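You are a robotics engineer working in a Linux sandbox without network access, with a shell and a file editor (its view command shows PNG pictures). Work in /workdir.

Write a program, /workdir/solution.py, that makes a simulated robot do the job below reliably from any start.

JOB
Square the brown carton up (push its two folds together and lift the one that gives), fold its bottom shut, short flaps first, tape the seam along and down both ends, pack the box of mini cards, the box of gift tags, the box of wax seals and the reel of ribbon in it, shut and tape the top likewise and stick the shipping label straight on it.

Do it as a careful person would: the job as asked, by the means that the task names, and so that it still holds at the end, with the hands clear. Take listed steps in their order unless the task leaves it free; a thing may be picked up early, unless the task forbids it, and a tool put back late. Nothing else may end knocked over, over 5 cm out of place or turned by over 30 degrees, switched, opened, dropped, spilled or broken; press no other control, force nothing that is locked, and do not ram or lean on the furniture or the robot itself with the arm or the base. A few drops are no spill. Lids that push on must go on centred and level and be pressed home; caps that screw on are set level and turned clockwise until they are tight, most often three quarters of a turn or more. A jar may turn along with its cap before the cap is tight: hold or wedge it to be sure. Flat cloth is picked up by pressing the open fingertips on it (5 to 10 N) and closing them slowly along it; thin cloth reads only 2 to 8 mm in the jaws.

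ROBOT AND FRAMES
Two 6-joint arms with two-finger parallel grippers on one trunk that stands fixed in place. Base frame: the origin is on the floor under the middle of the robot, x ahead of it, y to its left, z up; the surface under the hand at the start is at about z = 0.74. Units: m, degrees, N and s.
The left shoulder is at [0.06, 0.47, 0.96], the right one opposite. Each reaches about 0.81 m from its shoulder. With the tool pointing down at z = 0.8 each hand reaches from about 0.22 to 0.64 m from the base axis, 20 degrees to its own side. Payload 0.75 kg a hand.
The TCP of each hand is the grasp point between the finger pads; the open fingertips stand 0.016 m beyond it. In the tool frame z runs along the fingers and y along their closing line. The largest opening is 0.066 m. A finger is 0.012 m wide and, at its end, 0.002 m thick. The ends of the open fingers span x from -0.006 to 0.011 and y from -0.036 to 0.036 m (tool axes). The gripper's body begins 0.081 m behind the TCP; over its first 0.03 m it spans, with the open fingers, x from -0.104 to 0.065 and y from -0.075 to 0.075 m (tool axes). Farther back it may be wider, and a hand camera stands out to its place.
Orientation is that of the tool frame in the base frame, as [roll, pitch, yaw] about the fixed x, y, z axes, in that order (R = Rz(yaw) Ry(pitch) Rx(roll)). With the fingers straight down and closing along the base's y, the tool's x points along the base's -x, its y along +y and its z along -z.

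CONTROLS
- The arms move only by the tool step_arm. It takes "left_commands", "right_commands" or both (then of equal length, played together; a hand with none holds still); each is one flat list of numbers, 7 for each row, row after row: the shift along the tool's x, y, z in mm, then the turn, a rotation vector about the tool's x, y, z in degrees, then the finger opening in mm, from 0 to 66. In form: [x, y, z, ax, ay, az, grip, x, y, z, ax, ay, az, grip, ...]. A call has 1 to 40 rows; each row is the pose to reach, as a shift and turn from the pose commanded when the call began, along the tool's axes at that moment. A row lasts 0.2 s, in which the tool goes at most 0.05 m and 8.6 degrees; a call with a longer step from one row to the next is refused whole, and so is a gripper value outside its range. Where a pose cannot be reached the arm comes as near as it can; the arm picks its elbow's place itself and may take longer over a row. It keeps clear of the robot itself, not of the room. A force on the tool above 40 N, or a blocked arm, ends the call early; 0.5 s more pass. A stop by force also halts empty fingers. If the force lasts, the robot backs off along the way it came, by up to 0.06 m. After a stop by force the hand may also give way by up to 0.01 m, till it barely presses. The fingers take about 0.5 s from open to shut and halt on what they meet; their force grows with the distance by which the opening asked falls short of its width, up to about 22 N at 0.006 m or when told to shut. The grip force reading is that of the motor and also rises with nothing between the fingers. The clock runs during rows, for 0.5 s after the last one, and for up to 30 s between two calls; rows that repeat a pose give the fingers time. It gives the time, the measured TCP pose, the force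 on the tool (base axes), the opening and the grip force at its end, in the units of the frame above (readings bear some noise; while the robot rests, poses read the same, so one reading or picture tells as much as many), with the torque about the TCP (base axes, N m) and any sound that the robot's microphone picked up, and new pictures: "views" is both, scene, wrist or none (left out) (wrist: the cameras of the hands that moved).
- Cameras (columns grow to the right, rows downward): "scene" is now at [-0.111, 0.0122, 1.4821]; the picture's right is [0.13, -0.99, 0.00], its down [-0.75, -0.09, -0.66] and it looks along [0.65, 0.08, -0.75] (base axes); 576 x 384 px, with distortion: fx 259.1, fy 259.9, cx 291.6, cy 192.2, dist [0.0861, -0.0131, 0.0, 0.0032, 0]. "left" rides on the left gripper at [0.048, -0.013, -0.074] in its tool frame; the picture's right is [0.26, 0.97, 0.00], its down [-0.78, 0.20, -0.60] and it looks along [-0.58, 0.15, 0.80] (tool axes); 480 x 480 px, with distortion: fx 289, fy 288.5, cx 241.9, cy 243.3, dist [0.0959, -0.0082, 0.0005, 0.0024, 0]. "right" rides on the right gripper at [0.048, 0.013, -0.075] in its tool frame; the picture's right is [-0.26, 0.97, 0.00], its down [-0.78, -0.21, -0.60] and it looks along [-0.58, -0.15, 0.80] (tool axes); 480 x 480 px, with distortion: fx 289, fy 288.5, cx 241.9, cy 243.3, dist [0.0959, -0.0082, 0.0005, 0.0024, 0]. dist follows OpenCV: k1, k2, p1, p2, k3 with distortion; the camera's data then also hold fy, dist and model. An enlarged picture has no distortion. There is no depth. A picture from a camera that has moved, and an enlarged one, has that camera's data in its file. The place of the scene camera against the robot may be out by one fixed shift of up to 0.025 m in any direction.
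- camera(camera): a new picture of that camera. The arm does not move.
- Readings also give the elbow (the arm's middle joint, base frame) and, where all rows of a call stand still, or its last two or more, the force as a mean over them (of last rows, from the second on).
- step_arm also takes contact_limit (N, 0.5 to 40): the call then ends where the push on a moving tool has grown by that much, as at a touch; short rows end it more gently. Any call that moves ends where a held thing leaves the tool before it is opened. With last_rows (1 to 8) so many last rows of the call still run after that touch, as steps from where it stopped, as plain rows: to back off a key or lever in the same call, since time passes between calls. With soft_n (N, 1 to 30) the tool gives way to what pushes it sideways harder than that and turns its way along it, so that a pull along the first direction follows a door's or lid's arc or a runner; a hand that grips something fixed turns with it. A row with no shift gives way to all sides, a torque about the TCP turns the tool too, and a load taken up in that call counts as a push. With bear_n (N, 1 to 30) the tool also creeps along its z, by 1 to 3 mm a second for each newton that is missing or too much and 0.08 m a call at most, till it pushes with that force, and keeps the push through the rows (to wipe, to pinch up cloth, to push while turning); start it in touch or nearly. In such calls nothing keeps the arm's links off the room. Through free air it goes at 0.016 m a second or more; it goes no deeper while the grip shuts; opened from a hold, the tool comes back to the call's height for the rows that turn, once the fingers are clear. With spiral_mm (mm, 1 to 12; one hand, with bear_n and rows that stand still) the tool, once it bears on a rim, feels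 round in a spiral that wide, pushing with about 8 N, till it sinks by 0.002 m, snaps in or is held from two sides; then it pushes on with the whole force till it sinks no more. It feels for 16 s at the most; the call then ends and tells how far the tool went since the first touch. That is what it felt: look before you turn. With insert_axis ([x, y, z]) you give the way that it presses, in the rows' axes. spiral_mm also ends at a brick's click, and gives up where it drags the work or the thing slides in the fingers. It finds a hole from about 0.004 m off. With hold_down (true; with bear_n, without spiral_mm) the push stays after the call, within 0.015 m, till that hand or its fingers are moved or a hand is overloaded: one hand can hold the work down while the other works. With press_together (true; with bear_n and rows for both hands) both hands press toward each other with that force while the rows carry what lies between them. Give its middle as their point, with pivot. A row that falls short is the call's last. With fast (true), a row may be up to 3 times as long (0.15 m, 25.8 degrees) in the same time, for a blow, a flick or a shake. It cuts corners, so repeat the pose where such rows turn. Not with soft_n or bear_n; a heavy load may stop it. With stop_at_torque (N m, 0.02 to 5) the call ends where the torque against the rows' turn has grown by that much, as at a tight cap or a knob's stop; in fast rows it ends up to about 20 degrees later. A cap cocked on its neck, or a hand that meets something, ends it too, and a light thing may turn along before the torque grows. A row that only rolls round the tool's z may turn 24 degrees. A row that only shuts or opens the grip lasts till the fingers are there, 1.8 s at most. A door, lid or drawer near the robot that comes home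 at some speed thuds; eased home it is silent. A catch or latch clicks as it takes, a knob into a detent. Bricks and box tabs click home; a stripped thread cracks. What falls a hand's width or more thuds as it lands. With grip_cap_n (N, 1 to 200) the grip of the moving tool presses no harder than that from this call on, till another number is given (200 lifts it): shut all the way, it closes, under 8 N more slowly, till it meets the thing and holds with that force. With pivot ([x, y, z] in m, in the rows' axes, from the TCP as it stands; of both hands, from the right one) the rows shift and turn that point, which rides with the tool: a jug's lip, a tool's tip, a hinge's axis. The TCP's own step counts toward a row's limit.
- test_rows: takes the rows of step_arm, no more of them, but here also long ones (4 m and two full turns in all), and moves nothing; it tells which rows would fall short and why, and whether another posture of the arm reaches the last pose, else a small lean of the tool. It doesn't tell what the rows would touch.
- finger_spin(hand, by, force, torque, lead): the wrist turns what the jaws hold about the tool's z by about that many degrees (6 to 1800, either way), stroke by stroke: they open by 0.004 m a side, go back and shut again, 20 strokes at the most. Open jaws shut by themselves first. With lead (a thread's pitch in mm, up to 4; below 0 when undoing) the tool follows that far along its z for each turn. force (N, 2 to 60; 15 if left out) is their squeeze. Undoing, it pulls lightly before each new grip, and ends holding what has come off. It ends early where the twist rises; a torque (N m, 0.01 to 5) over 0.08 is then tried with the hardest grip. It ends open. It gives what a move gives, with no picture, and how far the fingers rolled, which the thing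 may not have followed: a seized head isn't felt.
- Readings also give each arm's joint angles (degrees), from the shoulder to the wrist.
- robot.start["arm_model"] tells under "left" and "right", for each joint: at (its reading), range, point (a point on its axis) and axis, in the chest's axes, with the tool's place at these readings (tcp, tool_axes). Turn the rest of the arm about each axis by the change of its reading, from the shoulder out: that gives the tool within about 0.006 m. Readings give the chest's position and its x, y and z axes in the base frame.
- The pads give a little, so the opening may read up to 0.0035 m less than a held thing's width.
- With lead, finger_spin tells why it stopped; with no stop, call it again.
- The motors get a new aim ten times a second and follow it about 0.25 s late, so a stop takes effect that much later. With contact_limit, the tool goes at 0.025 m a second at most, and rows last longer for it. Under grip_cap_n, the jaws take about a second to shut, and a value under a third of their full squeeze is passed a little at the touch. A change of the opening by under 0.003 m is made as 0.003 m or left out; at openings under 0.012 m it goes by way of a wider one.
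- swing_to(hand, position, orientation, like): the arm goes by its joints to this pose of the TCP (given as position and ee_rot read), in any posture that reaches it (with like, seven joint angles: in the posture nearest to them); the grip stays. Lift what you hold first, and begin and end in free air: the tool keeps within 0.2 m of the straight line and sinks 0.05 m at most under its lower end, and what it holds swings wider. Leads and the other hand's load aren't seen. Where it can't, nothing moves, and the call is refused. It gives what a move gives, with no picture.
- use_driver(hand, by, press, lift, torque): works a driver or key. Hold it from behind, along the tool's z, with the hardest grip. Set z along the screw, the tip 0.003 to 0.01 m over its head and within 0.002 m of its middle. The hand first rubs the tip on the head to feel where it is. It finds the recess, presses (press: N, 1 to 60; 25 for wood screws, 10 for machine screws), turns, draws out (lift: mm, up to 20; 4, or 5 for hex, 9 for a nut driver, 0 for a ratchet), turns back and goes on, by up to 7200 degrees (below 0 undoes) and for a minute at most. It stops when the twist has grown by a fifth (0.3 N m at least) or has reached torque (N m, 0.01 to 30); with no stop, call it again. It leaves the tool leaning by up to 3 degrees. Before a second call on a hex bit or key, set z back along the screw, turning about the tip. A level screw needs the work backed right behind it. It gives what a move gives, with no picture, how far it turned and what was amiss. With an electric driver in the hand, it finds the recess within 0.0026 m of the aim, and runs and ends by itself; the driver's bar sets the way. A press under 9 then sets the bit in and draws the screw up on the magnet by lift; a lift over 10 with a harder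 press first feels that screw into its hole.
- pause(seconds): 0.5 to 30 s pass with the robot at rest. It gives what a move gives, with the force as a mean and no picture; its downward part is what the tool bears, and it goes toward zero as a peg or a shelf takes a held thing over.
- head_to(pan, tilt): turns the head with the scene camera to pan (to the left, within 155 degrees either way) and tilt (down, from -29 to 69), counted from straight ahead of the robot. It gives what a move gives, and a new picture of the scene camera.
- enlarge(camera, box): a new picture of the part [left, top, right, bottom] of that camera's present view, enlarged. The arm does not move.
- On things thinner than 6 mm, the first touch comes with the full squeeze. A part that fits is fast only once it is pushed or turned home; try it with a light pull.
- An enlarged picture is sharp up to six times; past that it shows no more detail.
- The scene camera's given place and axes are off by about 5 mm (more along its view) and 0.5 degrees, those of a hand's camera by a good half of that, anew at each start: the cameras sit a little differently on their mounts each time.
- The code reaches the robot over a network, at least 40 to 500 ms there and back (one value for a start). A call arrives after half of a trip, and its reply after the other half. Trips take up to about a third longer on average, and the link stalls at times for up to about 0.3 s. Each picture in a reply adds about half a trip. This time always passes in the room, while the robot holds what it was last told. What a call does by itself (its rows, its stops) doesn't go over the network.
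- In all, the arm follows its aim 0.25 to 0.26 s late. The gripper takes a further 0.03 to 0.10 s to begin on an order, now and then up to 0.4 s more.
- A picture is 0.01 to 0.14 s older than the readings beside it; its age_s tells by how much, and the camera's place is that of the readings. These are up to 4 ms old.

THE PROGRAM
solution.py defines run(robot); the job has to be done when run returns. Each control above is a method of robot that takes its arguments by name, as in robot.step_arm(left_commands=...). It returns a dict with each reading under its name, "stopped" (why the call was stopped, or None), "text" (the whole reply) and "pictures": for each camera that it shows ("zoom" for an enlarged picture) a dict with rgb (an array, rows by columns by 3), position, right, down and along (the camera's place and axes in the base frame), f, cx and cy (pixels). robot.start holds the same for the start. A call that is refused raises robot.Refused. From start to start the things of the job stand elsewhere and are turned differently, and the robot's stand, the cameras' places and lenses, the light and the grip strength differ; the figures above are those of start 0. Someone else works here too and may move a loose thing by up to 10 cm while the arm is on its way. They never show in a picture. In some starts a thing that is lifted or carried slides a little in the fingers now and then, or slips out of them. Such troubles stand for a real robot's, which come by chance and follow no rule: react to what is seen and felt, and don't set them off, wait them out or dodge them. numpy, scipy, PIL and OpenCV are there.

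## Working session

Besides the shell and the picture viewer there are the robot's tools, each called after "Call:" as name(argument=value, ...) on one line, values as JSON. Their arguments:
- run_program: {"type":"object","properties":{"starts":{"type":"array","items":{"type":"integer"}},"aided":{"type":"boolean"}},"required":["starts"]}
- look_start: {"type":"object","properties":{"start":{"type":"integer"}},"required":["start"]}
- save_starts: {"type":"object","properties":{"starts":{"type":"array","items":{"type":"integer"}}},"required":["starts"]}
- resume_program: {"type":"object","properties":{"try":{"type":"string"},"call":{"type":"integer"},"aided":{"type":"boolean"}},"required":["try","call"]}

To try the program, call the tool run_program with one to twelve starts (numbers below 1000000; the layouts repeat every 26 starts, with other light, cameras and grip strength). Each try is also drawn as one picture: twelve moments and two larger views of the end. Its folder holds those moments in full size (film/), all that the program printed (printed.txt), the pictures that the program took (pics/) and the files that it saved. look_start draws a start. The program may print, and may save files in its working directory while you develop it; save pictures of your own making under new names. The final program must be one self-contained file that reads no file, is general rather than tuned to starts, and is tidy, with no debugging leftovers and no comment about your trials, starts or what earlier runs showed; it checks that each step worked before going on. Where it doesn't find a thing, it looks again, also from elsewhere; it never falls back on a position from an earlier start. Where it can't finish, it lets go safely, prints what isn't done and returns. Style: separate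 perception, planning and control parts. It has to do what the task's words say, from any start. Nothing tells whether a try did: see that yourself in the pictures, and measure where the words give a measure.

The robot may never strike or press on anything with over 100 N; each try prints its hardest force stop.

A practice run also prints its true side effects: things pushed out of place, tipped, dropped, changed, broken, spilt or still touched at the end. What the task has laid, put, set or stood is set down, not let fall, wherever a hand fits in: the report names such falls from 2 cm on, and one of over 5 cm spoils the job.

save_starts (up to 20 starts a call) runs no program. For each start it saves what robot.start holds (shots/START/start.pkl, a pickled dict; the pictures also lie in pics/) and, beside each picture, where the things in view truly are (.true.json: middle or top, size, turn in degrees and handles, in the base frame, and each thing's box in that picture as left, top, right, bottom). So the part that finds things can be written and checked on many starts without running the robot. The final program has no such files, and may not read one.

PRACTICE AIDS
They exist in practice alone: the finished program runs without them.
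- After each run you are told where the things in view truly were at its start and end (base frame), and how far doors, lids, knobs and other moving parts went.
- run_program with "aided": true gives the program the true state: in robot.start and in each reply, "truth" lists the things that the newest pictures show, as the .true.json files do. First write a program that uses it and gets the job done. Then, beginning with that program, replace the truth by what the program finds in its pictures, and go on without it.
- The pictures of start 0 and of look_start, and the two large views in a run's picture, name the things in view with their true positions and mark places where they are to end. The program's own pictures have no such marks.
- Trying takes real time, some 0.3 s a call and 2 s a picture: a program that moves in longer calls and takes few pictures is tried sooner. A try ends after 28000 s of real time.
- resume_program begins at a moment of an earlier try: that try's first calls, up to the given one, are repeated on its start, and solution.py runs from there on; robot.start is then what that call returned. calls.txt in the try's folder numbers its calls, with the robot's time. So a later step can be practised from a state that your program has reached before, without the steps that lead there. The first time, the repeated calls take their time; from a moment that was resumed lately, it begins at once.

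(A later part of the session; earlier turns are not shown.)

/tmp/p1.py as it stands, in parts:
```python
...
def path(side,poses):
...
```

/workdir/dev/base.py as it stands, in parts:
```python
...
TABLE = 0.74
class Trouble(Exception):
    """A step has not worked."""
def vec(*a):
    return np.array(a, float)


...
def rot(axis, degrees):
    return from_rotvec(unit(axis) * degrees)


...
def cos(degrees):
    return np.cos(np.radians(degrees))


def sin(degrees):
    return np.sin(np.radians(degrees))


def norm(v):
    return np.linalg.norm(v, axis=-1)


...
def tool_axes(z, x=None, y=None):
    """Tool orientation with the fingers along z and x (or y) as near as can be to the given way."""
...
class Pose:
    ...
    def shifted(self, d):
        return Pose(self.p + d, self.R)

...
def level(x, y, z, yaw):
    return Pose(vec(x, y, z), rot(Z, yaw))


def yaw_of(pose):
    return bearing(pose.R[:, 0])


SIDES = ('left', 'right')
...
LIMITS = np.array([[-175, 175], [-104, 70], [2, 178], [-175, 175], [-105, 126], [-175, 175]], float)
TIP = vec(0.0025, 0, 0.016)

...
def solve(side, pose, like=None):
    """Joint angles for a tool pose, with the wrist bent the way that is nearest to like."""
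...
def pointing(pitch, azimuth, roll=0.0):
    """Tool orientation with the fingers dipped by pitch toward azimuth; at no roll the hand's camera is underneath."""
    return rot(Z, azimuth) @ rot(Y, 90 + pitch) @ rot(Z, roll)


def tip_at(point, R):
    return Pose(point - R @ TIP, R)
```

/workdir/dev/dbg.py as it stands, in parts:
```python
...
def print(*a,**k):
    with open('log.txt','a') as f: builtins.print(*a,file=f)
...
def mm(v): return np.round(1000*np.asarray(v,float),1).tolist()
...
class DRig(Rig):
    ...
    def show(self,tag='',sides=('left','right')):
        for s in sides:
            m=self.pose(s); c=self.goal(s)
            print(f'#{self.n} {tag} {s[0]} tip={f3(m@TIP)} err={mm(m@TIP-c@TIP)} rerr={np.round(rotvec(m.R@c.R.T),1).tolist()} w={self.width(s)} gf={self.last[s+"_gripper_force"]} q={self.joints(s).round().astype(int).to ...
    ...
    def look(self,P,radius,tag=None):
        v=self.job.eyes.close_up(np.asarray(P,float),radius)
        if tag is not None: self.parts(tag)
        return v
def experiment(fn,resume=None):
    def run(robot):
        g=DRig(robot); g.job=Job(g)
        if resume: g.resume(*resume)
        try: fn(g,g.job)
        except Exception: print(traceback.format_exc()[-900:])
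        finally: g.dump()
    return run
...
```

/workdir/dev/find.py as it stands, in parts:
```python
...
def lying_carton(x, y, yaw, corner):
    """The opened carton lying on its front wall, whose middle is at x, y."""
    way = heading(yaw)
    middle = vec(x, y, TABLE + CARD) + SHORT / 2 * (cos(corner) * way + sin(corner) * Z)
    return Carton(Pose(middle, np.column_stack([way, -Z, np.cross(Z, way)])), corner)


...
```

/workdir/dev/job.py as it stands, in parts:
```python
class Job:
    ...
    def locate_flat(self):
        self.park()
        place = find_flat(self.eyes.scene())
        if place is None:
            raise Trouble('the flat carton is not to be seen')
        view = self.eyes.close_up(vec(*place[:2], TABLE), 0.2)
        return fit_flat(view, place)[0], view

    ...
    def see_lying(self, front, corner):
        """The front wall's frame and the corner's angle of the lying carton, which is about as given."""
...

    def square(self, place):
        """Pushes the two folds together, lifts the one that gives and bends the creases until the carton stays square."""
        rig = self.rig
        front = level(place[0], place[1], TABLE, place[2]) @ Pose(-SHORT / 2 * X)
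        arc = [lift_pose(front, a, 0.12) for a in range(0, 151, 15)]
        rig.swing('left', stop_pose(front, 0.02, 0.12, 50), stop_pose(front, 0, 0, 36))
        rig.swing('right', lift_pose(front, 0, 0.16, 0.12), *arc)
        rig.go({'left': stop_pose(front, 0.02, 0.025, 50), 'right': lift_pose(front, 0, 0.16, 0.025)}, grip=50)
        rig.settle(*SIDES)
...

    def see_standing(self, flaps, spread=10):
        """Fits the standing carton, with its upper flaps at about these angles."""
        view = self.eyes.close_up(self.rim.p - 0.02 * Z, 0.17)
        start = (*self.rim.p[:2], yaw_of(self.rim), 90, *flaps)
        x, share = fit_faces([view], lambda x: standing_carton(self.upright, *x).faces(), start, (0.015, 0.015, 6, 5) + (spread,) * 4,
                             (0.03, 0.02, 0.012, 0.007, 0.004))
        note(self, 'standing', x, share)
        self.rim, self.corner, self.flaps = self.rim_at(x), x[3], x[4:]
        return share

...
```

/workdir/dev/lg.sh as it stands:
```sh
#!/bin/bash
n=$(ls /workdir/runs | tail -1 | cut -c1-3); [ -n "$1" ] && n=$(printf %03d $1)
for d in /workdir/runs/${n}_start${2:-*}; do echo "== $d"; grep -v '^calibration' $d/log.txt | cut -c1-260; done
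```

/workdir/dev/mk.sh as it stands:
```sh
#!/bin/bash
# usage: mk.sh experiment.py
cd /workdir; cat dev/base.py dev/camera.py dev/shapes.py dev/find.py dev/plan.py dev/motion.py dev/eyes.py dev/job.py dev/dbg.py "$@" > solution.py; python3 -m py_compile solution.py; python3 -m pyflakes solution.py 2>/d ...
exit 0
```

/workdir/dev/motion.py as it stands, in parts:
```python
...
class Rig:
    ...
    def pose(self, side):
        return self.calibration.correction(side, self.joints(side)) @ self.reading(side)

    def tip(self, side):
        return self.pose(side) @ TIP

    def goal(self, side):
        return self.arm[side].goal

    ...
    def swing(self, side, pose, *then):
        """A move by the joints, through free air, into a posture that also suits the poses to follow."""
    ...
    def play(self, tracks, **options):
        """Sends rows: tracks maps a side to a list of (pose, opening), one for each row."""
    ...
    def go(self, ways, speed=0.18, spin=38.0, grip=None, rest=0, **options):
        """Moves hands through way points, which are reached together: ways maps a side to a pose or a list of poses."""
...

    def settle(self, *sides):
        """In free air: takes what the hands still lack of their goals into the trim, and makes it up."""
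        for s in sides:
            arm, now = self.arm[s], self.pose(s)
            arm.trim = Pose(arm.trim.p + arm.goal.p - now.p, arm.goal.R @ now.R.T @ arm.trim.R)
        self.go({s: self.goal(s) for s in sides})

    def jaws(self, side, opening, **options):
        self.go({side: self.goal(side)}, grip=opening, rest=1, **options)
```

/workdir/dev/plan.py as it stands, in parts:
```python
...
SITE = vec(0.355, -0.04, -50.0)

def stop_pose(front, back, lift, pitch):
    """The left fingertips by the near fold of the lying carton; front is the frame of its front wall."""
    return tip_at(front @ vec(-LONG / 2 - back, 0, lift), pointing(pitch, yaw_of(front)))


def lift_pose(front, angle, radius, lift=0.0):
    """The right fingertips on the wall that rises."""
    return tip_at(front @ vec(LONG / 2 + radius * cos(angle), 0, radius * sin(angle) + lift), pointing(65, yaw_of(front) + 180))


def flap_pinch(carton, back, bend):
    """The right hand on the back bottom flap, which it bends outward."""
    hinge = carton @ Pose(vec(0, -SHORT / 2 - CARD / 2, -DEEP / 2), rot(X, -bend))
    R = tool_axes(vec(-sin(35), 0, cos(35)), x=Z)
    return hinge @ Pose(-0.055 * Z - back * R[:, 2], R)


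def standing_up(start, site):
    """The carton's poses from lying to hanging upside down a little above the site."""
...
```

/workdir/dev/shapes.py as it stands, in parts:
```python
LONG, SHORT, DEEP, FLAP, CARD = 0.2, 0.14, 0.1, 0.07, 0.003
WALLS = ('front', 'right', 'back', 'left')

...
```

```bash
cd /workdir && dev/lg.sh
```

```text
== /workdir/runs/052_start9
variant 72 66 0.002
#65 down l tip=[0.4519, 0.1217, 0.7434] err=[-0.3, 2.3, 5.4] rerr=[0.3, 0.6, 0.5] w=0.0484 gf=0.1 q=[37, 43, 87, 18, 38, -58]
#65 down r tip=[0.5103, -0.2508, 0.7418] err=[-6.5, -3.7, -5.8] rerr=[-0.4, 1.4, 0.2] w=0.0493 gf=0.1 q=[15, 45, 83, 34, 53, -101]
#67 push r tip=[0.5158, -0.2373, 0.7415] err=[2.5, -10.0, -3.1] rerr=[-0.3, 0.4, -0.9] w=0.0498 gf=0.0 q=[16, 46, 82, 34, 51, -99]
#69 push r tip=[0.5154, -0.2307, 0.7413] err=[3.5, -11.2, -3.4] rerr=[-0.4, 0.3, -1.0] w=0.0498 gf=0.0 q=[17, 46, 81, 34, 51, -98]
   -> ['[2.0]/t0', '[2.0]/t0', '[2.0]/t6']
   after [2.0]/t0
variant 72 66 -0.001
#76 down l tip=[0.4485, 0.1337, 0.743] err=[-3.7, 2.3, 5.0] rerr=[0.2, 0.5, 0.4] w=0.0479 gf=0.0 q=[36, 41, 90, 18, 37, -60]
#76 down r tip=[0.5124, -0.237, 0.7417] err=[-4.4, -1.9, -3.0] rerr=[-0.3, 0.9, 0.0] w=0.049 gf=0.0 q=[16, 46, 82, 34, 52, -100]
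#78 push r tip=[0.5184, -0.2269, 0.7412] err=[5.1, -11.6, -0.4] rerr=[-0.3, -0.1, -1.1] w=0.0496 gf=0.2 q=[17, 47, 80, 34, 51, -98]
#80 push r tip=[0.5153, -0.2161, 0.7411] err=[3.4, -8.6, -0.5] rerr=[-0.1, -0.1, -0.5] w=0.0502 gf=0.6 q=[19, 47, 80, 34, 51, -97]
   -> ['[2.0]/t0', '[2.0]/t0', '[2.0]/t5']
   after [2.0]/t0
variant 72 66 0.005
#87 down l tip=[0.4483, 0.1486, 0.7433] err=[-5.9, 3.8, 5.2] rerr=[0.4, 1.0, 0.4] w=0.0474 gf=0.0 q=[35, 40, 92, 20, 37, -63]
#87 down r tip=[0.5037, -0.2254, 0.742] err=[-8.7, -2.6, -8.6] rerr=[-0.5, 1.7, 0.3] w=0.0494 gf=0.0 q=[18, 45, 83, 35, 52, -97]
#89 push r tip=[0.5087, -0.2096, 0.7417] err=[-0.5, -6.6, -5.9] rerr=[-0.7, 0.8, -0.4] w=0.0499 gf=0.0 q=[20, 46, 81, 34, 51, -95]
#91 push r tip=[0.5052, -0.1986, 0.7415] err=[-2.8, -3.5, -6.2] rerr=[-0.6, 0.7, 0.2] w=0.05 gf=0.1 q=[21, 47, 80, 34, 50, -94]
   -> ['[2.0]/t0', '[2.0]/t0', '[2.0]/t0']
   after [2.0]/t0
variant 65 66 0.0
#98 down l tip=[0.4491, 0.1613, 0.7439] err=[-3.1, 2.8, 5.2] rerr=[0.0, 0.5, 0.0] w=0.0479 gf=0.0 q=[31, 38, 99, 36, 32, -82]
#98 down r tip=[0.5081, -0.2113, 0.7417] err=[-2.3, -2.5, -3.9] rerr=[-0.3, 0.8, 0.1] w=0.0494 gf=0.1 q=[19, 46, 81, 34, 51, -96]
#100 push r tip=[0.513, -0.201, 0.7413] err=[5.7, -12.0, -1.3] rerr=[-0.4, -0.0, -1.1] w=0.0496 gf=0.0 q=[20, 47, 80, 34, 50, -94]
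#102 push r tip=[0.5086, -0.1879, 0.7413] err=[2.7, -6.8, -1.4] rerr=[-0.2, -0.1, -0.3] w=0.0502 gf=0.3 q=[22, 47, 79, 34, 50, -93]
   -> ['[2.0]/t0', '[2.0]/t0', '[2.0]/t6']
   after [2.0]/t0
variant 50 66 0.003
#109 down l tip=[0.4512, 0.1672, 0.7454] err=[-0.1, -2.7, 5.2] rerr=[-0.5, 0.3, 0.2] w=0.0492 gf=0.0 q=[24, 39, 106, 72, 34, -122]
#109 down r tip=[0.497, -0.2013, 0.742] err=[-5.9, -3.9, -6.7] rerr=[-0.4, 1.2, -0.2] w=0.0497 gf=0.1 q=[21, 45, 83, 35, 49, -94]
#111 push r tip=[0.5033, -0.1877, 0.7419] err=[3.2, -10.1, -3.7] rerr=[-0.5, 0.3, -0.9] w=0.0498 gf=0.0 q=[22, 46, 81, 34, 49, -91]
#113 push r tip=[0.5027, -0.1799, 0.7416] err=[3.7, -10.2, -4.0] rerr=[-0.5, 0.3, -0.9] w=0.0499 gf=0.0 q=[23, 47, 80, 34, 48, -90]
   -> ['[2.0]/t0', '[2.0]/t0', '[2.0]/t5']
   after [2.0]/t0
wall 103 s, sim 147.7 calls 118
```

```bash
cd /workdir && cat > exp/a5.py <<'E'
def main(g,J):
    def now():
        g.look((0.47,-0.05,0.76),0.25); c=g.fresh['brown carton']
        return level(*c['centre'][:2],TABLE,c['yaw']), f"{[t['now'] for k,t in g.fresh.items() if 'wall' in k][:1]}/t{c.get('tilt')}"
    F,_=now()
    first=True
    for lp,rp,rh in ((72,66,0.003),(72,66,0.0),(50,66,0.003),(50,66,0.0),(62,66,0.005)):
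        L=lambda b,h: tip_at(F@vec(-0.1-b+0.0065*sin(lp)*-1,0,h+0.0065*cos(lp)),pointing(lp,yaw_of(F)))
        R=lambda a,r,h=0: tip_at(F@vec(0.1+r*cos(a)+0.0065*sin(rp),0,r*sin(a)+h+0.0065*cos(rp)),pointing(rp,yaw_of(F)+180))
        print('variant',lp,rp,rh)
        if first:
            g.swing('left',L(0.02,0.1)); g.swing('right',R(0,0.16,0.1)); first=False
        g.go({'left':L(0.004,0.016),'right':R(0,0.152,0.016)},grip=50); g.settle(*SIDES); g.settle(*SIDES); g.show('hover')
        g.go({'left':L(0.004,-0.004),'right':R(0,0.152,rh)},speed=0.05); g.show('down')
        o=[]
        for d in (0.012,0.022):
            g.go({'right':R(0,0.14-d,rh)},speed=0.04,rest=1); o.append(now()[1])
        g.show('push')
        g.go({'right':[R(a,0.12,rh) for a in (8,20)]},speed=0.04,rest=1); o.append(now()[1])
        print('   ->',o)
        g.go({'right':[R(0,0.145,0.004),R(0,0.16,0.02)]},speed=0.06); g.go({'left':L(0.012,0.02)}); F,s=now(); print('   after',s)
run=experiment(main,('048_start9',60))
E
dev/mk.sh exp/a5.py
```

```text
(no output)
```

Call:
resume_program(try="048_start9", call=60, aided=true)

```text
start 9: the program ran to its end; ended at 159 s after 68 calls; force stops 0; side effects: none; picture: runs/053_start9/film.png
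truly, at the start (base frame, m): brown carton middle [0.472, 0.007, 0.741], turned -80.0 degrees; box of mini cards middle [0.378, 0.234, 0.757], turned -88.0 degrees; brown carton inside top [0.428, 0.0, 0.813], turned -80.0 degrees; box of gift tags middle [0.469, 0.345, 0.754], turned -128.0 degrees; box of wax seals middle [0.37, 0.419, 0.755], turned 40.0 degrees; reel of ribbon middle [0.664, 0.202, 0.754], turned 37.0 degrees; shipping label middle [0.69, -0.204, 0.815], turned -83.0 degrees; brown carton left wall middle [0.466, 0.037, 0.747], turned to 2.0 degrees (shut 90.0, open 0.0); brown carton left bottom flap middle [0.386, 0.023, 0.747], turned to 0.0 degrees (shut 90.0, open 0.0); brown carton front bottom flap middle [0.388, -0.008, 0.741], turned to 0.0 degrees (shut 90.0, open 0.0); brown carton left top flap middle [0.547, 0.051, 0.747], turned to 0.0 degrees (shut 90.0, open 0.0); brown carton back bottom flap middle [0.412, -0.145, 0.75], turned to 0.0 degrees (shut 90.0, open 0.0); brown carton front top flap middle [0.556, 0.022, 0.741], turned to 0.0 degrees (shut 90.0, open 0.0); brown carton back wall middle [0.496, -0.131, 0.75], turned to 178.0 degrees (shut 90.0, open 0.0); pack of tissue paper middle [0.585, 0.5, 0.748], turned 2.0 degrees; brown carton back top flap middle [0.58, -0.116, 0.75], turned to 0.0 degrees (shut 90.0, open 0.0)
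truly, at the end (base frame, m): brown carton middle [0.474, 0.041, 0.741], turned -83.0 degrees; box of mini cards middle [0.378, 0.234, 0.757], turned -88.0 degrees; brown carton inside top [0.429, 0.035, 0.813], turned -83.0 degrees; box of gift tags middle [0.469, 0.345, 0.754], turned -128.0 degrees; box of wax seals middle [0.37, 0.419, 0.755], turned 40.0 degrees; reel of ribbon middle [0.664, 0.202, 0.754], turned 37.0 degrees; shipping label middle [0.69, -0.204, 0.815], turned -83.0 degrees; brown carton left wall middle [0.47, 0.071, 0.751], turned to 4.8 degrees (shut 90.0, open 0.0); brown carton right wall middle [0.494, -0.128, 0.747], turned to 4.8 degrees (shut 90.0, open 0.0); brown carton left top flap middle [0.552, 0.081, 0.751], turned to 0.0 degrees (shut 90.0, open 0.0); blue tape gun middle [0.491, -0.357, 0.769], turned 5.0 degrees; brown carton left bottom flap middle [0.389, 0.061, 0.751], turned to 0.0 degrees (shut 90.0, open 0.0); brown carton back wall middle [0.49, -0.098, 0.757], turned to 175.2 degrees (shut 90.0, open 0.0); brown carton right bottom flap middle [0.412, -0.138, 0.747], turned to 0.0 degrees (shut 90.0, open 0.0); brown carton front top flap middle [0.559, 0.051, 0.742], turned to 0.2 degrees (shut 90.0, open 0.0); brown carton front bottom flap middle [0.389, 0.031, 0.742], turned to 0.3 degrees (shut 90.0, open 0.0)
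truly, parts that move: brown carton left wall turns from 90 (shut) to 0 (open) degrees: 2 at the start, 2 to 20.1 on the way, 4.8 at the end; brown carton left bottom flap turns from 90 (shut) to 0 (open) degrees: 0 at the start, 0 to 0 on the way, 0 at the end; brown carton front bottom flap turns from 90 (shut) to 0 (open) degrees: 0 at the start, 0 to 0.3 on the way, 0.3 at the end; brown carton left top flap turns from 90 (shut) to 0 (open) degrees: 0 at the start, 0 to 0 on the way, 0 at the end; brown carton back bottom flap turns from 90 (shut) to 0 (open) degrees: 0 at the start, 0 to 0 on the way, 0 at the end; brown carton front top flap turns from 90 (shut) to 0 (open) degrees: 0 at the start, 0 to 0.2 on the way, 0.2 at the end; brown carton back wall turns from 90 (shut) to 0 (open) degrees: 178 at the start, 159.9 to 178 on the way, 175.2 at the end; brown carton back top flap turns from 90 (shut) to 0 (open) degrees: 0 at the start, 0 to 0 on the way, 0 at the end
```

```bash
cd /workdir && dev/lg.sh | cut -c1-90
```

```text
== /workdir/runs/053_start9
variant 72 66 0.003
#66 hover l tip=[0.4545, 0.1137, 0.7596] err=[1.6, -1.8, 1.6] rerr=[-0.3, -0.2, 0.0] w=0.0
#66 hover r tip=[0.5143, -0.246, 0.7581] err=[-2.5, 1.0, -0.6] rerr=[0.1, 0.3, -0.1] w=0.0
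#67 down l tip=[0.4559, 0.1129, 0.7433] err=[3.0, -2.6, 5.3] rerr=[-0.7, -0.7, 0.1] w=0.05
#67 down r tip=[0.511, -0.2463, 0.7435] err=[-5.8, 0.7, -2.2] rerr=[0.0, 0.5, -0.0] w=0.05
#71 push l tip=[0.456, 0.1132, 0.7432] err=[3.1, -2.3, 5.2] rerr=[-0.8, -0.6, 0.3] w=0.050
#71 push r tip=[0.5161, -0.231, 0.7442] err=[5.2, -17.5, -1.5] rerr=[-0.6, -0.6, -0.4] w=0
   -> ['[2.0]/t0', '[2.0]/t0', '[18.8]/t0']
   after [3.9]/t0
variant 72 66 0.0
#79 hover l tip=[0.4528, 0.1192, 0.7571] err=[-0.0, -0.3, -0.9] rerr=[0.1, 0.3, 0.2] w=0.0
#79 hover r tip=[0.5173, -0.2428, 0.7584] err=[0.5, 0.2, -0.3] rerr=[0.0, -0.3, 0.2] w=0.0
#80 down l tip=[0.4539, 0.1192, 0.7433] err=[1.0, -0.3, 5.3] rerr=[-0.0, -0.1, 0.3] w=0.04
#80 down r tip=[0.516, -0.2419, 0.7432] err=[-0.8, 1.1, 0.5] rerr=[0.1, 0.5, -0.3] w=0.05 
#84 push l tip=[0.4541, 0.1196, 0.7432] err=[1.3, 0.1, 5.2] rerr=[-0.0, -0.1, 0.3] w=0.049
#84 push r tip=[0.518, -0.2236, 0.7416] err=[7.1, -14.1, -1.0] rerr=[-0.8, -0.3, -0.4] w=0
   -> ['[3.7]/t0', '[3.3]/t0', '[20.0]/t0']
   after [4.9]/t0
variant 50 66 0.003
#92 hover l tip=[0.4537, 0.1268, 0.7576] err=[-0.2, 2.1, -2.5] rerr=[0.2, 0.1, 0.4] w=0.05
#92 hover r tip=[0.5107, -0.2357, 0.7589] err=[-0.7, 2.1, 0.3] rerr=[-0.1, -0.2, -0.1] w=0
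#93 down l tip=[0.455, 0.1254, 0.7456] err=[1.1, 0.7, 5.4] rerr=[-0.1, -0.2, 0.4] w=0.0505
#93 down r tip=[0.5083, -0.2367, 0.7447] err=[-3.1, 1.0, -0.9] rerr=[0.0, 0.4, 0.4] w=0.05
#97 push l tip=[0.4558, 0.1251, 0.7457] err=[1.8, 0.4, 5.5] rerr=[-0.2, -0.3, 0.5] w=0.051
#97 push r tip=[0.5131, -0.216, 0.7452] err=[7.1, -11.8, -0.4] rerr=[-0.5, -0.7, -0.2] w=0
   -> ['[4.9]/t0', '[4.4]/t0', '[16.9]/t2']
   after [4.1]/t0
variant 50 66 0.0
#105 hover l tip=[0.4564, 0.1324, 0.7596] err=[-0.4, -0.6, -0.6] rerr=[-0.1, 0.3, -0.2] w=
#105 hover r tip=[0.5069, -0.2292, 0.7567] err=[-1.0, 1.2, -2.0] rerr=[-0.0, 0.2, -0.4] w=
#106 down l tip=[0.457, 0.1324, 0.7456] err=[0.2, -0.5, 5.4] rerr=[-0.4, 0.0, -0.2] w=0.05
#106 down r tip=[0.5054, -0.2299, 0.7418] err=[-2.5, 0.5, -0.9] rerr=[-0.3, 0.5, -0.2] w=0
#110 push l tip=[0.4587, 0.133, 0.7457] err=[1.8, 0.1, 5.5] rerr=[-0.5, 0.0, 0.2] w=0.0505
#110 push r tip=[0.5085, -0.2092, 0.7417] err=[5.3, -12.5, -1.0] rerr=[-0.9, -0.4, -0.1] w
   -> ['[4.0]/t0', '[3.3]/t0', '[19.1]/t0']
   after [4.8]/t0
variant 62 66 0.005
#118 hover l tip=[0.4596, 0.1422, 0.7592] err=[-0.0, -0.7, 0.1] rerr=[0.0, 0.1, -0.3] w=0.
#118 hover r tip=[0.504, -0.2209, 0.7574] err=[-0.4, 1.1, -1.3] rerr=[0.1, 0.1, 0.0] w=0.0
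#119 down l tip=[0.4609, 0.1418, 0.7449] err=[1.2, -1.1, 5.9] rerr=[-0.2, -0.5, -0.4] w=0.
#119 down r tip=[0.5045, -0.2213, 0.7494] err=[0.1, 0.7, 1.8] rerr=[0.3, -0.2, 0.4] w=0.05
#123 push l tip=[0.4624, 0.1428, 0.7446] err=[2.8, -0.2, 5.6] rerr=[-0.2, -0.6, -0.1] w=0.
#123 push r tip=[0.5098, -0.2036, 0.7478] err=[9.5, -15.3, 0.2] rerr=[-0.5, -0.9, -0.3] w=
   -> ['[4.3]/t0', '[3.5]/t0', '[20.1]/t0']
   after [4.8]/t0
wall 132 s, sim 158.7 calls 128
```

```bash
cd /workdir && python3 - <<'E'
import re
p=open('dev/plan.py').read()
a=p.index('def stop_pose'); b=p.index('def flap_pinch')
p=p[:a]+'''def stop_pose(front, back, lift, pitch):
    """The left fingertips, by their lower edge, at the near fold of the lying carton; front is the frame of its front wall."""
    R = pointing(pitch, yaw_of(front))
    return tip_at(front @ vec(-LONG / 2 - 0.012 - back, 0, lift) - TIP_HALF * R[:, 0], R)


def lift_pose(front, angle, radius, lift=0.0):
    """The right fingertips on the wall that rises."""
    point = vec(LONG / 2 + radius * cos(angle) + 0.006, 0, radius * sin(angle) + 0.003 + lift)
    return tip_at(front @ point, pointing(66, yaw_of(front) + 180))


'''+p[b:]
open('dev/plan.py','w').write(p)
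s=open('dev/base.py').read()
s=s.replace("TIP = vec(0.0025, 0, 0.016)","TIP, TIP_HALF = vec(0.0025, 0, 0.016), 0.0065")
open('dev/base.py','w').write(s)
m=open('dev/motion.py').read()
a=m.index('    def settle'); b=m.index('    def jaws')
m=m[:a]+'''    def settle(self, *sides):
        """In free air: takes what the hands still lack of their goals into the trim, and makes it up."""
        for _ in range(3):
            off = [s for s in sides if norm(self.tip(s) - self.goal(s) @ TIP) > 0.002]
            for s in off:
                arm, now = self.arm[s], self.pose(s)
                arm.trim = Pose(arm.trim.p + 0.85 * (arm.goal.p - now.p), arm.goal.R @ now.R.T @ arm.trim.R)
            if off:
                self.go({s: self.goal(s) for s in off})

'''+m[b:]
open('dev/motion.py','w').write(m)
j=open('dev/job.py').read()
a=j.index('    def square'); b=j.index('    def see_standing')
j=j[:a]+'''    def lift_fold(self, place):
        """Pushes the two folds together and lifts the one that gives. Returns the frame of the front wall."""
        rig = self.rig
        front = level(place[0], place[1], TABLE, place[2]) @ Pose(-SHORT / 2 * X)
        rig.swing('left', stop_pose(front, 0.02, 0.12, 72), *(stop_pose(front, 0, 0, pitch) for pitch in (72, 60, 48, 36)))
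        rig.swing('right', lift_pose(front, 0, 0.16, 0.12), *(lift_pose(front, a, 0.12) for a in range(0, 151, 15)))
        for height, pitch in ((0.003, 72), (0.001, 66), (0.005, 72), (0.003, 58)):
            rig.go({'left': stop_pose(front, 0.005, 0.016, pitch), 'right': lift_pose(front, 0, 0.152, 0.016)}, grip=50)
            rig.settle(*SIDES)
            rig.go({'left': stop_pose(front, 0.005, -0.004, pitch), 'right': lift_pose(front, 0, 0.152, height)}, speed=0.05)
            rig.go({'right': [lift_pose(front, a, 0.118, height) for a in (0, 8, 16, 24)]}, speed=0.04)
            front, corner, _ = self.see_lying(front, 14)
            if corner > 12:
                rig.go({'right': lift_pose(front, 40, 0.125)}, speed=0.08)
                return front
            rig.go({'right': [lift_pose(front, 0, 0.145, 0.004), lift_pose(front, 0, 0.16, 0.02)]}, speed=0.06)
            front = self.see_lying(front, 3)[0]
        raise Trouble('the fold does not rise')

    def square(self, place):
        """Opens the carton and bends its creases past square for so long that it stays square."""
        rig, front, hold = self.rig, self.lift_fold(place), 0.5
        for _ in range(4):
            rig.go({'left': stop_pose(front, -0.004, 0.002, 36)})
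            rig.go({'right': [lift_pose(front, a, 0.118) for a in range(50, 121, 10)]}, speed=0.08)
            rig.go({'left': [stop_pose(front, 0.07, 0.03, 36), stop_pose(front, 0.13, 0.15, 36)]})
            front, corner, _ = self.see_lying(front, 115)
            angle = 135.0
            for _ in range(3):
                rig.go({'right': lift_pose(front, angle, 0.12)}, speed=0.05)
                front, corner, _ = self.see_lying(front, 132)
                if corner > WIDEST - 1.5:
                    break
                angle += WIDEST - corner
            rig.call('pause', seconds=hold)
            rig.go({'right': [lift_pose(front, a, 0.12) for a in np.linspace(angle, 70, 7)] + [lift_pose(front, 45, 0.22)]}, speed=0.12)
            front, corner, _ = self.see_lying(front, 88)
            if corner > 98:
                return front, corner
            hold = hold * 3 + 3
            rig.go({'left': [stop_pose(front, 0.07, 0.03, 36), stop_pose(front, 0.01, 0.005, 36)], 'right': lift_pose(front, 50, 0.15)})
        raise Trouble('the carton does not stay square')

'''+j[b:]
open('dev/job.py','w').write(j)
s=open('dev/shapes.py').read()
s=s.replace("WALLS = ('front', 'right', 'back', 'left')","WIDEST = 135.0")
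open('dev/shapes.py','w').write(s)
E
grep -n WALLS dev/*.py; cat > exp/a6.py <<'E'
def main(g,J):
    place,v=J.locate_flat()
    _c=g.call
    def call(name,**a):
        if name=='pause': a['seconds']=min(a['seconds'],30)
        return _c(name,**a)
    g.call=call
    J.square(place)
run=experiment(main,('048_start9',60))
E
dev/mk.sh exp/a6.py
```

```text
(no output)
```

Call:
resume_program(try="048_start9", call=60, aided=true)

```text
start 9: the program ran to its end; ended at 230 s after 60 calls; force stops 0; side effects: none; picture: runs/054_start9/film.png
truly, at the start (base frame, m): brown carton middle [0.472, 0.007, 0.741], turned -80.0 degrees; box of mini cards middle [0.378, 0.234, 0.757], turned -88.0 degrees; brown carton inside top [0.428, 0.0, 0.813], turned -80.0 degrees; box of gift tags middle [0.469, 0.345, 0.754], turned -128.0 degrees; box of wax seals middle [0.37, 0.419, 0.755], turned 40.0 degrees; reel of ribbon middle [0.664, 0.202, 0.754], turned 37.0 degrees; shipping label middle [0.69, -0.204, 0.815], turned -83.0 degrees; brown carton left wall middle [0.466, 0.037, 0.747], turned to 2.0 degrees (shut 90.0, open 0.0); brown carton left bottom flap middle [0.386, 0.023, 0.747], turned to 0.0 degrees (shut 90.0, open 0.0); brown carton front bottom flap middle [0.388, -0.008, 0.741], turned to 0.0 degrees (shut 90.0, open 0.0); brown carton left top flap middle [0.547, 0.051, 0.747], turned to 0.0 degrees (shut 90.0, open 0.0); brown carton back bottom flap middle [0.412, -0.145, 0.75], turned to 0.0 degrees (shut 90.0, open 0.0); brown carton front top flap middle [0.556, 0.022, 0.741], turned to 0.0 degrees (shut 90.0, open 0.0); brown carton back wall middle [0.496, -0.131, 0.75], turned to 178.0 degrees (shut 90.0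, open 0.0); pack of tissue paper middle [0.585, 0.5, 0.748], turned 2.0 degrees; brown carton back top flap middle [0.58, -0.116, 0.75], turned to 0.0 degrees (shut 90.0, open 0.0)
truly, at the end (base frame, m): brown carton middle [0.455, 0.014, 0.741], turned -84.0 degrees; box of mini cards middle [0.366, 0.261, 0.757], turned -79.0 degrees; box of gift tags middle [0.469, 0.345, 0.754], turned -128.0 degrees; box of wax seals middle [0.37, 0.419, 0.755], turned 40.0 degrees; reel of ribbon middle [0.664, 0.202, 0.754], turned 37.0 degrees; shipping label middle [0.69, -0.204, 0.815], turned -83.0 degrees; brown carton left wall middle [0.444, 0.118, 0.813], turned to 92.3 degrees (shut 90.0, open 0.0); brown carton left bottom flap middle [0.362, 0.109, 0.813], turned to -0.0 degrees (shut 90.0, open 0.0); brown carton left top flap middle [0.525, 0.127, 0.813], turned to -0.0 degrees (shut 90.0, open 0.0); brown carton right wall middle [0.466, -0.084, 0.813], turned to 92.3 degrees (shut 90.0, open 0.0); brown carton right top flap middle [0.548, -0.075, 0.813], turned to 0.0 degrees (shut 90.0, open 0.0); brown carton right bottom flap middle [0.385, -0.093, 0.813], turned to 0.0 degrees (shut 90.0, open 0.0); brown carton front bottom flap middle [0.37, 0.005, 0.742], turned to 0.3 degrees (shut 90.0, open 0.0); brown carton back wall middle [0.455, 0.02, 0.885], turned to 87.7 degrees (shut 90.0, open 0.0); brown carton back bottom flap middle [0.37, 0.01, 0.885], turned to 0.0 degrees (shut 90.0, open 0.0); brown carton back top flap middle [0.54, 0.029, 0.885], turned to 0.0 degrees (shut 90.0, open 0.0)
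truly, parts that move: brown carton left wall turns from 90 (shut) to 0 (open) degrees: 2 at the start, 2 to 135 on the way, 92.3 at the end; brown carton left bottom flap turns from 90 (shut) to 0 (open) degrees: 0 at the start, 0 to 0 on the way, -0 at the end; brown carton front bottom flap turns from 90 (shut) to 0 (open) degrees: 0 at the start, 0 to 0.3 on the way, 0.3 at the end; brown carton left top flap turns from 90 (shut) to 0 (open) degrees: 0 at the start, 0 to 0 on the way, -0 at the end; brown carton back bottom flap turns from 90 (shut) to 0 (open) degrees: 0 at the start, 0 to 0 on the way, 0 at the end; brown carton front top flap turns from 90 (shut) to 0 (open) degrees: 0 at the start, 0 to 0 on the way, 0 at the end; brown carton back wall turns from 90 (shut) to 0 (open) degrees: 178 at the start, 45 to 178 on the way, 87.7 at the end; brown carton back top flap turns from 90 (shut) to 0 (open) degrees: 0 at the start, 0 to 0 on the way, 0 at the end
```

```bash
cd /workdir && dev/lg.sh | cut -c1-150
```

```text
== /workdir/runs/054_start9
#70 lying [0.4656, 0.0103] [-80.2, 1.7] 0.7 TRUE 0.471 0.012 -80.3 2.0
#72 lying [0.4659, 0.0099] [-80.3, 1.8] 0.75 TRUE 0.471 0.012 -80.3 2.0
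#77 lying [0.4699, 0.0158] [-80.4, 19.3] 0.39 TRUE 0.47 0.022 -80.8 2.0
#82 lying [0.4613, 0.011] [-80.5, 122.3] 0.89 TRUE 0.466 0.013 -80.8 122.0
#84 lying [0.4546, 0.0193] [-81.4, 132.8] 0.89 TRUE 0.46 0.022 -82.0 132.5
#86 lying [0.449, 0.0302] [-82.0, 134.3] 0.87 TRUE 0.454 0.033 -82.5 133.8
#89 lying [0.4426, 0.0408] [-82.9, 84.8] 0.75 TRUE 0.449 0.043 -83.1 85.7
#94 lying [0.448, 0.0109] [-82.2, 132.3] 0.85 TRUE 0.453 0.013 -82.5 132.1
#96 lying [0.4476, 0.011] [-82.2, 135.2] 0.87 TRUE 0.453 0.014 -82.5 135.0
#99 lying [0.4474, 0.0164] [-82.5, 90.9] 0.8 TRUE 0.453 0.018 -82.5 91.8
#104 lying [0.4483, 0.0087] [-82.9, 124.4] 0.89 TRUE 0.453 0.011 -83.1 124.1
#106 lying [0.4476, 0.0097] [-83.0, 135.1] 0.88 TRUE 0.453 0.012 -83.7 135.0
#109 lying [0.4472, 0.014] [-83.2, 91.5] 0.79 TRUE 0.453 0.016 -83.1 92.3
#114 lying [0.4491, 0.005] [-83.4, 124.9] 0.9 TRUE 0.454 0.008 -83.7 124.6
#116 lying [0.4492, 0.0066] [-83.4, 135.3] 0.9 TRUE 0.455 0.009 -83.7 135.0
#119 lying [0.4494, 0.0121] [-83.6, 91.6] 0.79 TRUE 0.455 0.014 -83.7 92.3
Traceback (most recent call last):
  File "solution.py", line 1021, in run
    try: fn(g,g.job)
         ~~^^^^^^^^^
  File "solution.py", line 1054, in main
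    J.square(place)
    ~~~~~~~~^^^^^^^
  File "solution.py", line 886, in square
    raise Trouble('the carton does not stay square')
<run_path>.Trouble: the carton does not stay square

wall 210 s, sim 229.8 calls 120
```

```bash
cd /workdir
cat > exp/a5.py <<'E'
def main(g,J):
    def now():
        g.look((0.47,-0.05,0.76),0.25); c=g.fresh['brown carton']
        return level(*c['centre'][:2],TABLE,c['yaw']), [min(t['now'],180-t['now']) for k,t in g.fresh.items() if 'wall' in k][:1]+[c.get('tilt')]
    F,_=now()
    R=lambda a,r,h=0: lift_pose(F,a,r,h)
    g.swing('right',R(0,0.16,0.1))
    for lp,roll,op in ((78,180,50),(56,90,0),(72,0,50)):
        half=0.002 if roll==90 else 0.0065
        L=lambda b,h: tip_at(F@vec(-0.1-b-half*sin(lp),0,h+half*cos(lp)),pointing(lp,yaw_of(F),roll))
        g.swing('left',L(0.02,0.1)); g.jaws('left',op)
        for d in (0.012,0.018,0.024,0.03):
            g.play({'left':[(L(0.003,0.016),op)]*2,'right':[(R(0,0.152,0.016),50)]*2}); g.settle(*SIDES)
            g.go({'left':L(0.003,-0.004),'right':R(0,0.152,0.003)},speed=0.05)
            g.go({'right':R(0,0.137-d,0.003)},speed=0.04,rest=1); e=mm(g.tip('right')-g.goal('right')@TIP),np.round(g.last['right_force']).tolist()
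            g.go({'right':R(9,0.138-d,0.003)},speed=0.04,rest=1); s=now()[1]
            g.go({'right':[R(0,0.145,0.004),R(0,0.16,0.02)]},speed=0.06); g.go({'left':L(0.008,0.02)}); F,t=now(); print(lp,roll,d,e,s,'after',t)
            if s[0]>5:
                g.go({'right':[R(0,0.16,0.05),R(0,0.0,0.05),R(0,0,0.002),R(0,0,0.002),R(0,0,0.05),R(0,0.16,0.05)]},rest=1); F,t=now(); print('flattened',t)
                break
        g.go({'left':L(0.02,0.12)})
run=experiment(main,('048_start9',60))
E
dev/mk.sh exp/a5.py
```

```text
(no output)
```

Call:
resume_program(try="048_start9", call=60, aided=true)

```text
start 9: the program ran to its end; ended at 219 s after 111 calls; force stops 0; side effects: none; picture: runs/055_start9/film.png
truly, at the start (base frame, m): brown carton middle [0.472, 0.007, 0.741], turned -80.0 degrees; box of mini cards middle [0.378, 0.234, 0.757], turned -88.0 degrees; brown carton inside top [0.428, 0.0, 0.813], turned -80.0 degrees; box of gift tags middle [0.469, 0.345, 0.754], turned -128.0 degrees; box of wax seals middle [0.37, 0.419, 0.755], turned 40.0 degrees; reel of ribbon middle [0.664, 0.202, 0.754], turned 37.0 degrees; shipping label middle [0.69, -0.204, 0.815], turned -83.0 degrees; brown carton left wall middle [0.466, 0.037, 0.747], turned to 2.0 degrees (shut 90.0, open 0.0); brown carton left bottom flap middle [0.386, 0.023, 0.747], turned to 0.0 degrees (shut 90.0, open 0.0); brown carton front bottom flap middle [0.388, -0.008, 0.741], turned to 0.0 degrees (shut 90.0, open 0.0); brown carton left top flap middle [0.547, 0.051, 0.747], turned to 0.0 degrees (shut 90.0, open 0.0); brown carton back bottom flap middle [0.412, -0.145, 0.75], turned to 0.0 degrees (shut 90.0, open 0.0); brown carton front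 top flap middle [0.556, 0.022, 0.741], turned to 0.0 degrees (shut 90.0, open 0.0); brown carton back wall middle [0.496, -0.131, 0.75], turned to 178.0 degrees (shut 90.0, open 0.0); pack of tissue paper middle [0.585, 0.5, 0.748], turned 2.0 degrees; brown carton back top flap middle [0.58, -0.116, 0.75], turned to 0.0 degrees (shut 90.0, open 0.0)
truly, at the end (base frame, m): brown carton middle [0.492, 0.071, 0.741], turned -85.0 degrees; box of mini cards middle [0.378, 0.234, 0.757], turned -88.0 degrees; brown carton inside top [0.447, 0.068, 0.813], turned -85.0 degrees; box of gift tags middle [0.469, 0.345, 0.754], turned -128.0 degrees; box of wax seals middle [0.37, 0.419, 0.755], turned 40.0 degrees; reel of ribbon middle [0.664, 0.202, 0.754], turned 37.0 degrees; shipping label middle [0.69, -0.204, 0.815], turned -83.0 degrees; brown carton right wall middle [0.506, -0.098, 0.744], turned to 2.0 degrees (shut 90.0, open 0.0); brown carton right bottom flap middle [0.424, -0.105, 0.744], turned to 0.1 degrees (shut 90.0, open 0.0); brown carton back wall middle [0.503, -0.068, 0.75], turned to 178.0 degrees (shut 90.0, open 0.0); brown carton right top flap middle [0.588, -0.091, 0.744], turned to -0.0 degrees (shut 90.0, open 0.0); blue tape gun middle [0.491, -0.357, 0.769], turned 5.0 degrees; brown carton back bottom flap middle [0.418, -0.075, 0.75], turned to 0.2 degrees (shut 90.0, open 0.0); brown carton left wall middle [0.489, 0.101, 0.747], turned to 2.0 degrees (shut 90.0, open 0.0); brown carton back top flap middle [0.588, -0.061, 0.75], turned to 0.1 degrees (shut 90.0, open 0.0); brown carton left top flap middle [0.571, 0.108, 0.747], turned to -0.0 degrees (shut 90.0, open 0.0)
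truly, parts that move: brown carton left wall turns from 90 (shut) to 0 (open) degrees: 2 at the start, 2 to 8.6 on the way, 2 at the end; brown carton left bottom flap turns from 90 (shut) to 0 (open) degrees: 0 at the start, 0 to 0 on the way, 0 at the end; brown carton front bottom flap turns from 90 (shut) to 0 (open) degrees: 0 at the start, 0 to 0.2 on the way, 0.2 at the end; brown carton left top flap turns from 90 (shut) to 0 (open) degrees: 0 at the start, 0 to 0 on the way, -0 at the end; brown carton back bottom flap turns from 90 (shut) to 0 (open) degrees: 0 at the start, 0 to 0.2 on the way, 0.2 at the end; brown carton front top flap turns from 90 (shut) to 0 (open) degrees: 0 at the start, 0 to 0.2 on the way, 0.2 at the end; brown carton back wall turns from 90 (shut) to 0 (open) degrees: 178 at the start, 171.4 to 178 on the way, 178 at the end; brown carton back top flap turns from 90 (shut) to 0 (open) degrees: 0 at the start, 0 to 0.1 on the way, 0.1 at the end
```

```bash
cd /workdir && dev/lg.sh | cut -c1-150
```

```text
== /workdir/runs/055_start9
78 180 0.012 ([3.7, -11.9, -3.6], [-9.0, -11.0, 6.0]) [2.0, 3] after [2.0, 0]
78 180 0.018 ([6.9, -12.6, -0.9], [-8.0, -13.0, 5.0]) [3.6, 2] after [2.0, 0]
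78 180 0.024 ([8.7, -15.8, -1.3], [-12.0, -16.0, 6.0]) [8.6, 0] after [2.0, 0]
flattened [2.0, 0]
56 90 0.012 ([5.9, -9.5, -1.3], [-12.0, -11.0, 5.0]) [2.0, 3] after [2.0, 0]
56 90 0.018 ([7.2, -11.7, -0.9], [-10.0, -12.0, 4.0]) [2.0, 3] after [2.0, 0]
56 90 0.024 ([8.6, -17.0, -1.1], [-12.0, -16.0, 7.0]) [7.5, 0] after [2.0, 0]
flattened [2.0, 0]
72 0 0.012 ([-0.4, -7.7, -1.6], [-12.0, -9.0, 6.0]) [2.0, 3] after [2.0, 0]
72 0 0.018 ([6.5, -13.8, -1.7], [-12.0, -14.0, 7.0]) [2.5, 2] after [2.0, 0]
72 0 0.024 ([4.7, -6.3, 6.5], [-12.0, -8.0, 6.0]) [2.0, 0] after [2.0, 0]
72 0 0.03 ([10.0, -19.0, 4.5], [-15.0, -20.0, 10.0]) [2.0, 0] after [2.0, 0]
wall 220 s, sim 218.7 calls 171
```

```bash
cd /workdir
cat > /tmp/t2.py <<'E'
exec(open('/tmp/p1.py').read().split("if __name__")[0])
def fp(carton,back,bend,a,x):
    hinge = carton @ Pose(vec(0, -SHORT / 2 - CARD / 2, -DEEP / 2), rot(X, -bend))
    R = tool_axes(vec(-sin(a), 0, cos(a)), x=x*Z)
    return hinge @ Pose(-0.055 * Z - back * R[:, 2], R)
for a,x in ((35,1),(35,-1),(50,1),(20,1)):
  print('a',a,'x',x)
  for yaw in (-95,-85,-75,-65):
    o=[]
    for px,py in ((0.40,0.05),(0.40,0.0),(0.44,0.03),(0.44,-0.03),(0.40,-0.05)):
        C=lying_carton(px,py,yaw,90).pose
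        W=[fp(C,0.07,20,a,x).shifted(0.08*Z),fp(C,0.055,12,a,x)]+[fp(P,0,12-1.2*i,a,x) for i,P in enumerate(standing_up(C,SITE))]
        o.append(path('right',W))
    print(yaw,o)
C=lying_carton(0.41,0.02,-80,90).pose
q=vec(0,0,0,42,-44,0)
for i,P in enumerate(standing_up(C,SITE)):
    T=fp(P,0,12-1.2*i,35,1); q=solve('right',T,q); print(q.round(),T)
E
python3 /tmp/t2.py; cat exp/e11.py
```

```text
a 35 x 1
-95 ['20/15/-13', '20/13/-13', '20/11/-13', '18/8/-13', '20/11/-13']
-85 ['20/6/-13', '19/3/-13', '20/2/-13', '12/2/-13', '20/1/-13']
-75 ['20/5/-13', '13/7/-13', '20/9/-13', '8/12/-13', '8/10/-13']
-65 ['8/14/-13', '8/17/-13', '8/19/-13', '8/22/-13', '8/21/-13']
a 35 x -1
-95 ['-40/15/-13', '-40/13/-13', '-40/11/-13', '20/8/-13', '20/11/-13']
-85 ['-40/6/-13', '20/3/-13', '20/2/-13', '20/2/-13', '20/1/-13']
-75 ['20/5/-13', '20/7/-13', '20/9/-13', '-103/12/-13', '-103/10/-13']
-65 ['-103/14/-13', '-4/17/-13', '0/19/-13', '7/22/-13', '2/21/-13']
a 50 x 1
-95 ['9/10/-2', '9/13/-2', '9/12/-2', '9/16/-2', '9/16/-2']
-85 ['9/17/-2', '9/20/-2', '9/20/-2', '9/25/-2', '9/24/-2']
-75 ['9/26/-2', '9/29/-2', '9/30/-2', '9/34/-2', '9/33/-2']
-65 ['9/35/-2', '9/38/-2', '9/38/-2', '9/43/-2', '9/42/-2']
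a 20 x 1
-95 ['22/34/-26', '22/32/-26', '22/32/-26', '22/29/-26', '22/29/-26']
-85 ['22/28/-26', '22/25/-26', '22/24/-26', '22/21/-26', '22/23/-26']
-75 ['22/19/-26', '22/16/-26', '22/16/-26', '22/12/-26', '22/14/-26']
-65 ['22/11/-26', '22/9/-26', '22/10/-26', '22/7/-26', '22/6/-26']
[ 72.  30. 121.  32. -54. -99.] P([0.3078 0.002  0.8959] z[ 0.689  0.704 -0.17 ] x[ 0.695 -0.709 -0.119])
[ 67.  18. 122.  30. -36. -98.] P([ 0.3169 -0.0062  0.944 ] z[ 0.622  0.732 -0.277] x[ 0.71  -0.677 -0.194])
[ 63.   9. 118.  27. -17. -96.] P([ 0.3277 -0.0125  0.9876] z[ 0.54   0.751 -0.38 ] x[ 0.714 -0.647 -0.266])
[  58.    6.  112.   69.    2. -137.] P([ 0.3397 -0.0165  1.018 ] z[ 0.445  0.76  -0.475] x[ 0.709 -0.622 -0.332])
[  53.    7.  104.   36.   18. -104.] P([ 0.3523 -0.0184  1.0348] z[ 0.339  0.756 -0.561] x[ 0.695 -0.603 -0.393])
[  50.   10.   94.   35.   33. -100.] P([ 0.3649 -0.0182  1.0455] z[ 0.225  0.738 -0.637] x[ 0.673 -0.59  -0.446])
[ 47.  15.  84.  34.  47. -97.] P([ 0.377  -0.016   1.0499] z[ 0.105  0.706 -0.701] x[ 0.647 -0.584 -0.491])
[ 45.  21.  72.  34.  60. -94.] P([ 0.3879 -0.0121  1.048 ] z[-0.017  0.659 -0.752] x[ 0.617 -0.585 -0.526])
[ 43.  30.  59.  34.  73. -90.] P([ 0.3973 -0.0069  1.0398] z[-0.138  0.599 -0.789] x[ 0.586 -0.593 -0.552])
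[ 43.  41.  42.  34.  86. -86.] P([ 0.4047 -0.0007  1.0255] z[-0.256  0.525 -0.812] x[ 0.555 -0.607 -0.568])
[ 43.  50.  30.  35.  97. -82.] P([0.4098 0.006  1.0055] z[-0.369  0.439 -0.819] x[ 0.527 -0.628 -0.574])
def main(g):
    g.head(0,44)
    C,w=true_carton(g); print(C,w)
    def look(tag): g.zoom(vec(0.42,0,0.86),0.42); g.parts(tag)
    def pinch(C,back,pitch,off=35):
        ex,ey,ez=C.R.T; z=ez*np.cos(np.radians(off))-ex*np.sin(np.radians(off))
        Rf=rot(ex,-pitch) if (rot(ex,-pitch)@ez)@ey>0 else rot(ex,pitch)
        R=Rf@tool_axes(z,x=ez); h=C@vec(0,-0.0715,-0.05)
        return Pose(h-Rf@ez*0.056-back*R[:,2],R)
    W=[pinch(C,0.08,15).shifted(0.08*Z),pinch(C,0.06,10),pinch(C,0,10)]; check('right',W); print([solve('right',P).round().tolist() for P in W])
    g.go(right=W,left=pm('left',(0.3,0.35,1.05)),grip=50); g.show('pre',['right']); look('pre')
    g.jaws('right',0); g.show('shut',['right']); look('shut')
    ex=C.R[:,0]; goal=vec(0.40,0.0,0.74+0.12)
    def at(t):
        Q=C.turned(ex,-90*t); a=np.radians(90*t)
        Q.p=C.p+(goal-C.p)*t; Q.p[2]=0.74+0.073*np.cos(a)+0.12*np.sin(a)+0.03*min(1,3*t)
        return Q
    W=[pinch(at(t),0,10-10*t) for t in np.linspace(0,1,10)]; check('right',W); print([solve('right',P).round().tolist() for P in W[::3]])
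    g.go(right=W[:4],speed=0.1); look('30')
    g.go(right=W[4:7],speed=0.1); look('60')
    g.go(right=W[7:],speed=0.1); look('90'); g.show('up',['right']); print(true_carton(g))
    g.go(right=W[-1].shifted(-0.033*Z),speed=0.04); g.show('down',['right']); look('down')
    g.jaws('right',40); Q=at(1).shifted(-0.03*Z)
    g.go(right=[pinch(Q,0.05,0),pinch(Q,0.15,0)]); look('free'); print(true_carton(g))
run=experiment(main,('013_start16',16))
```

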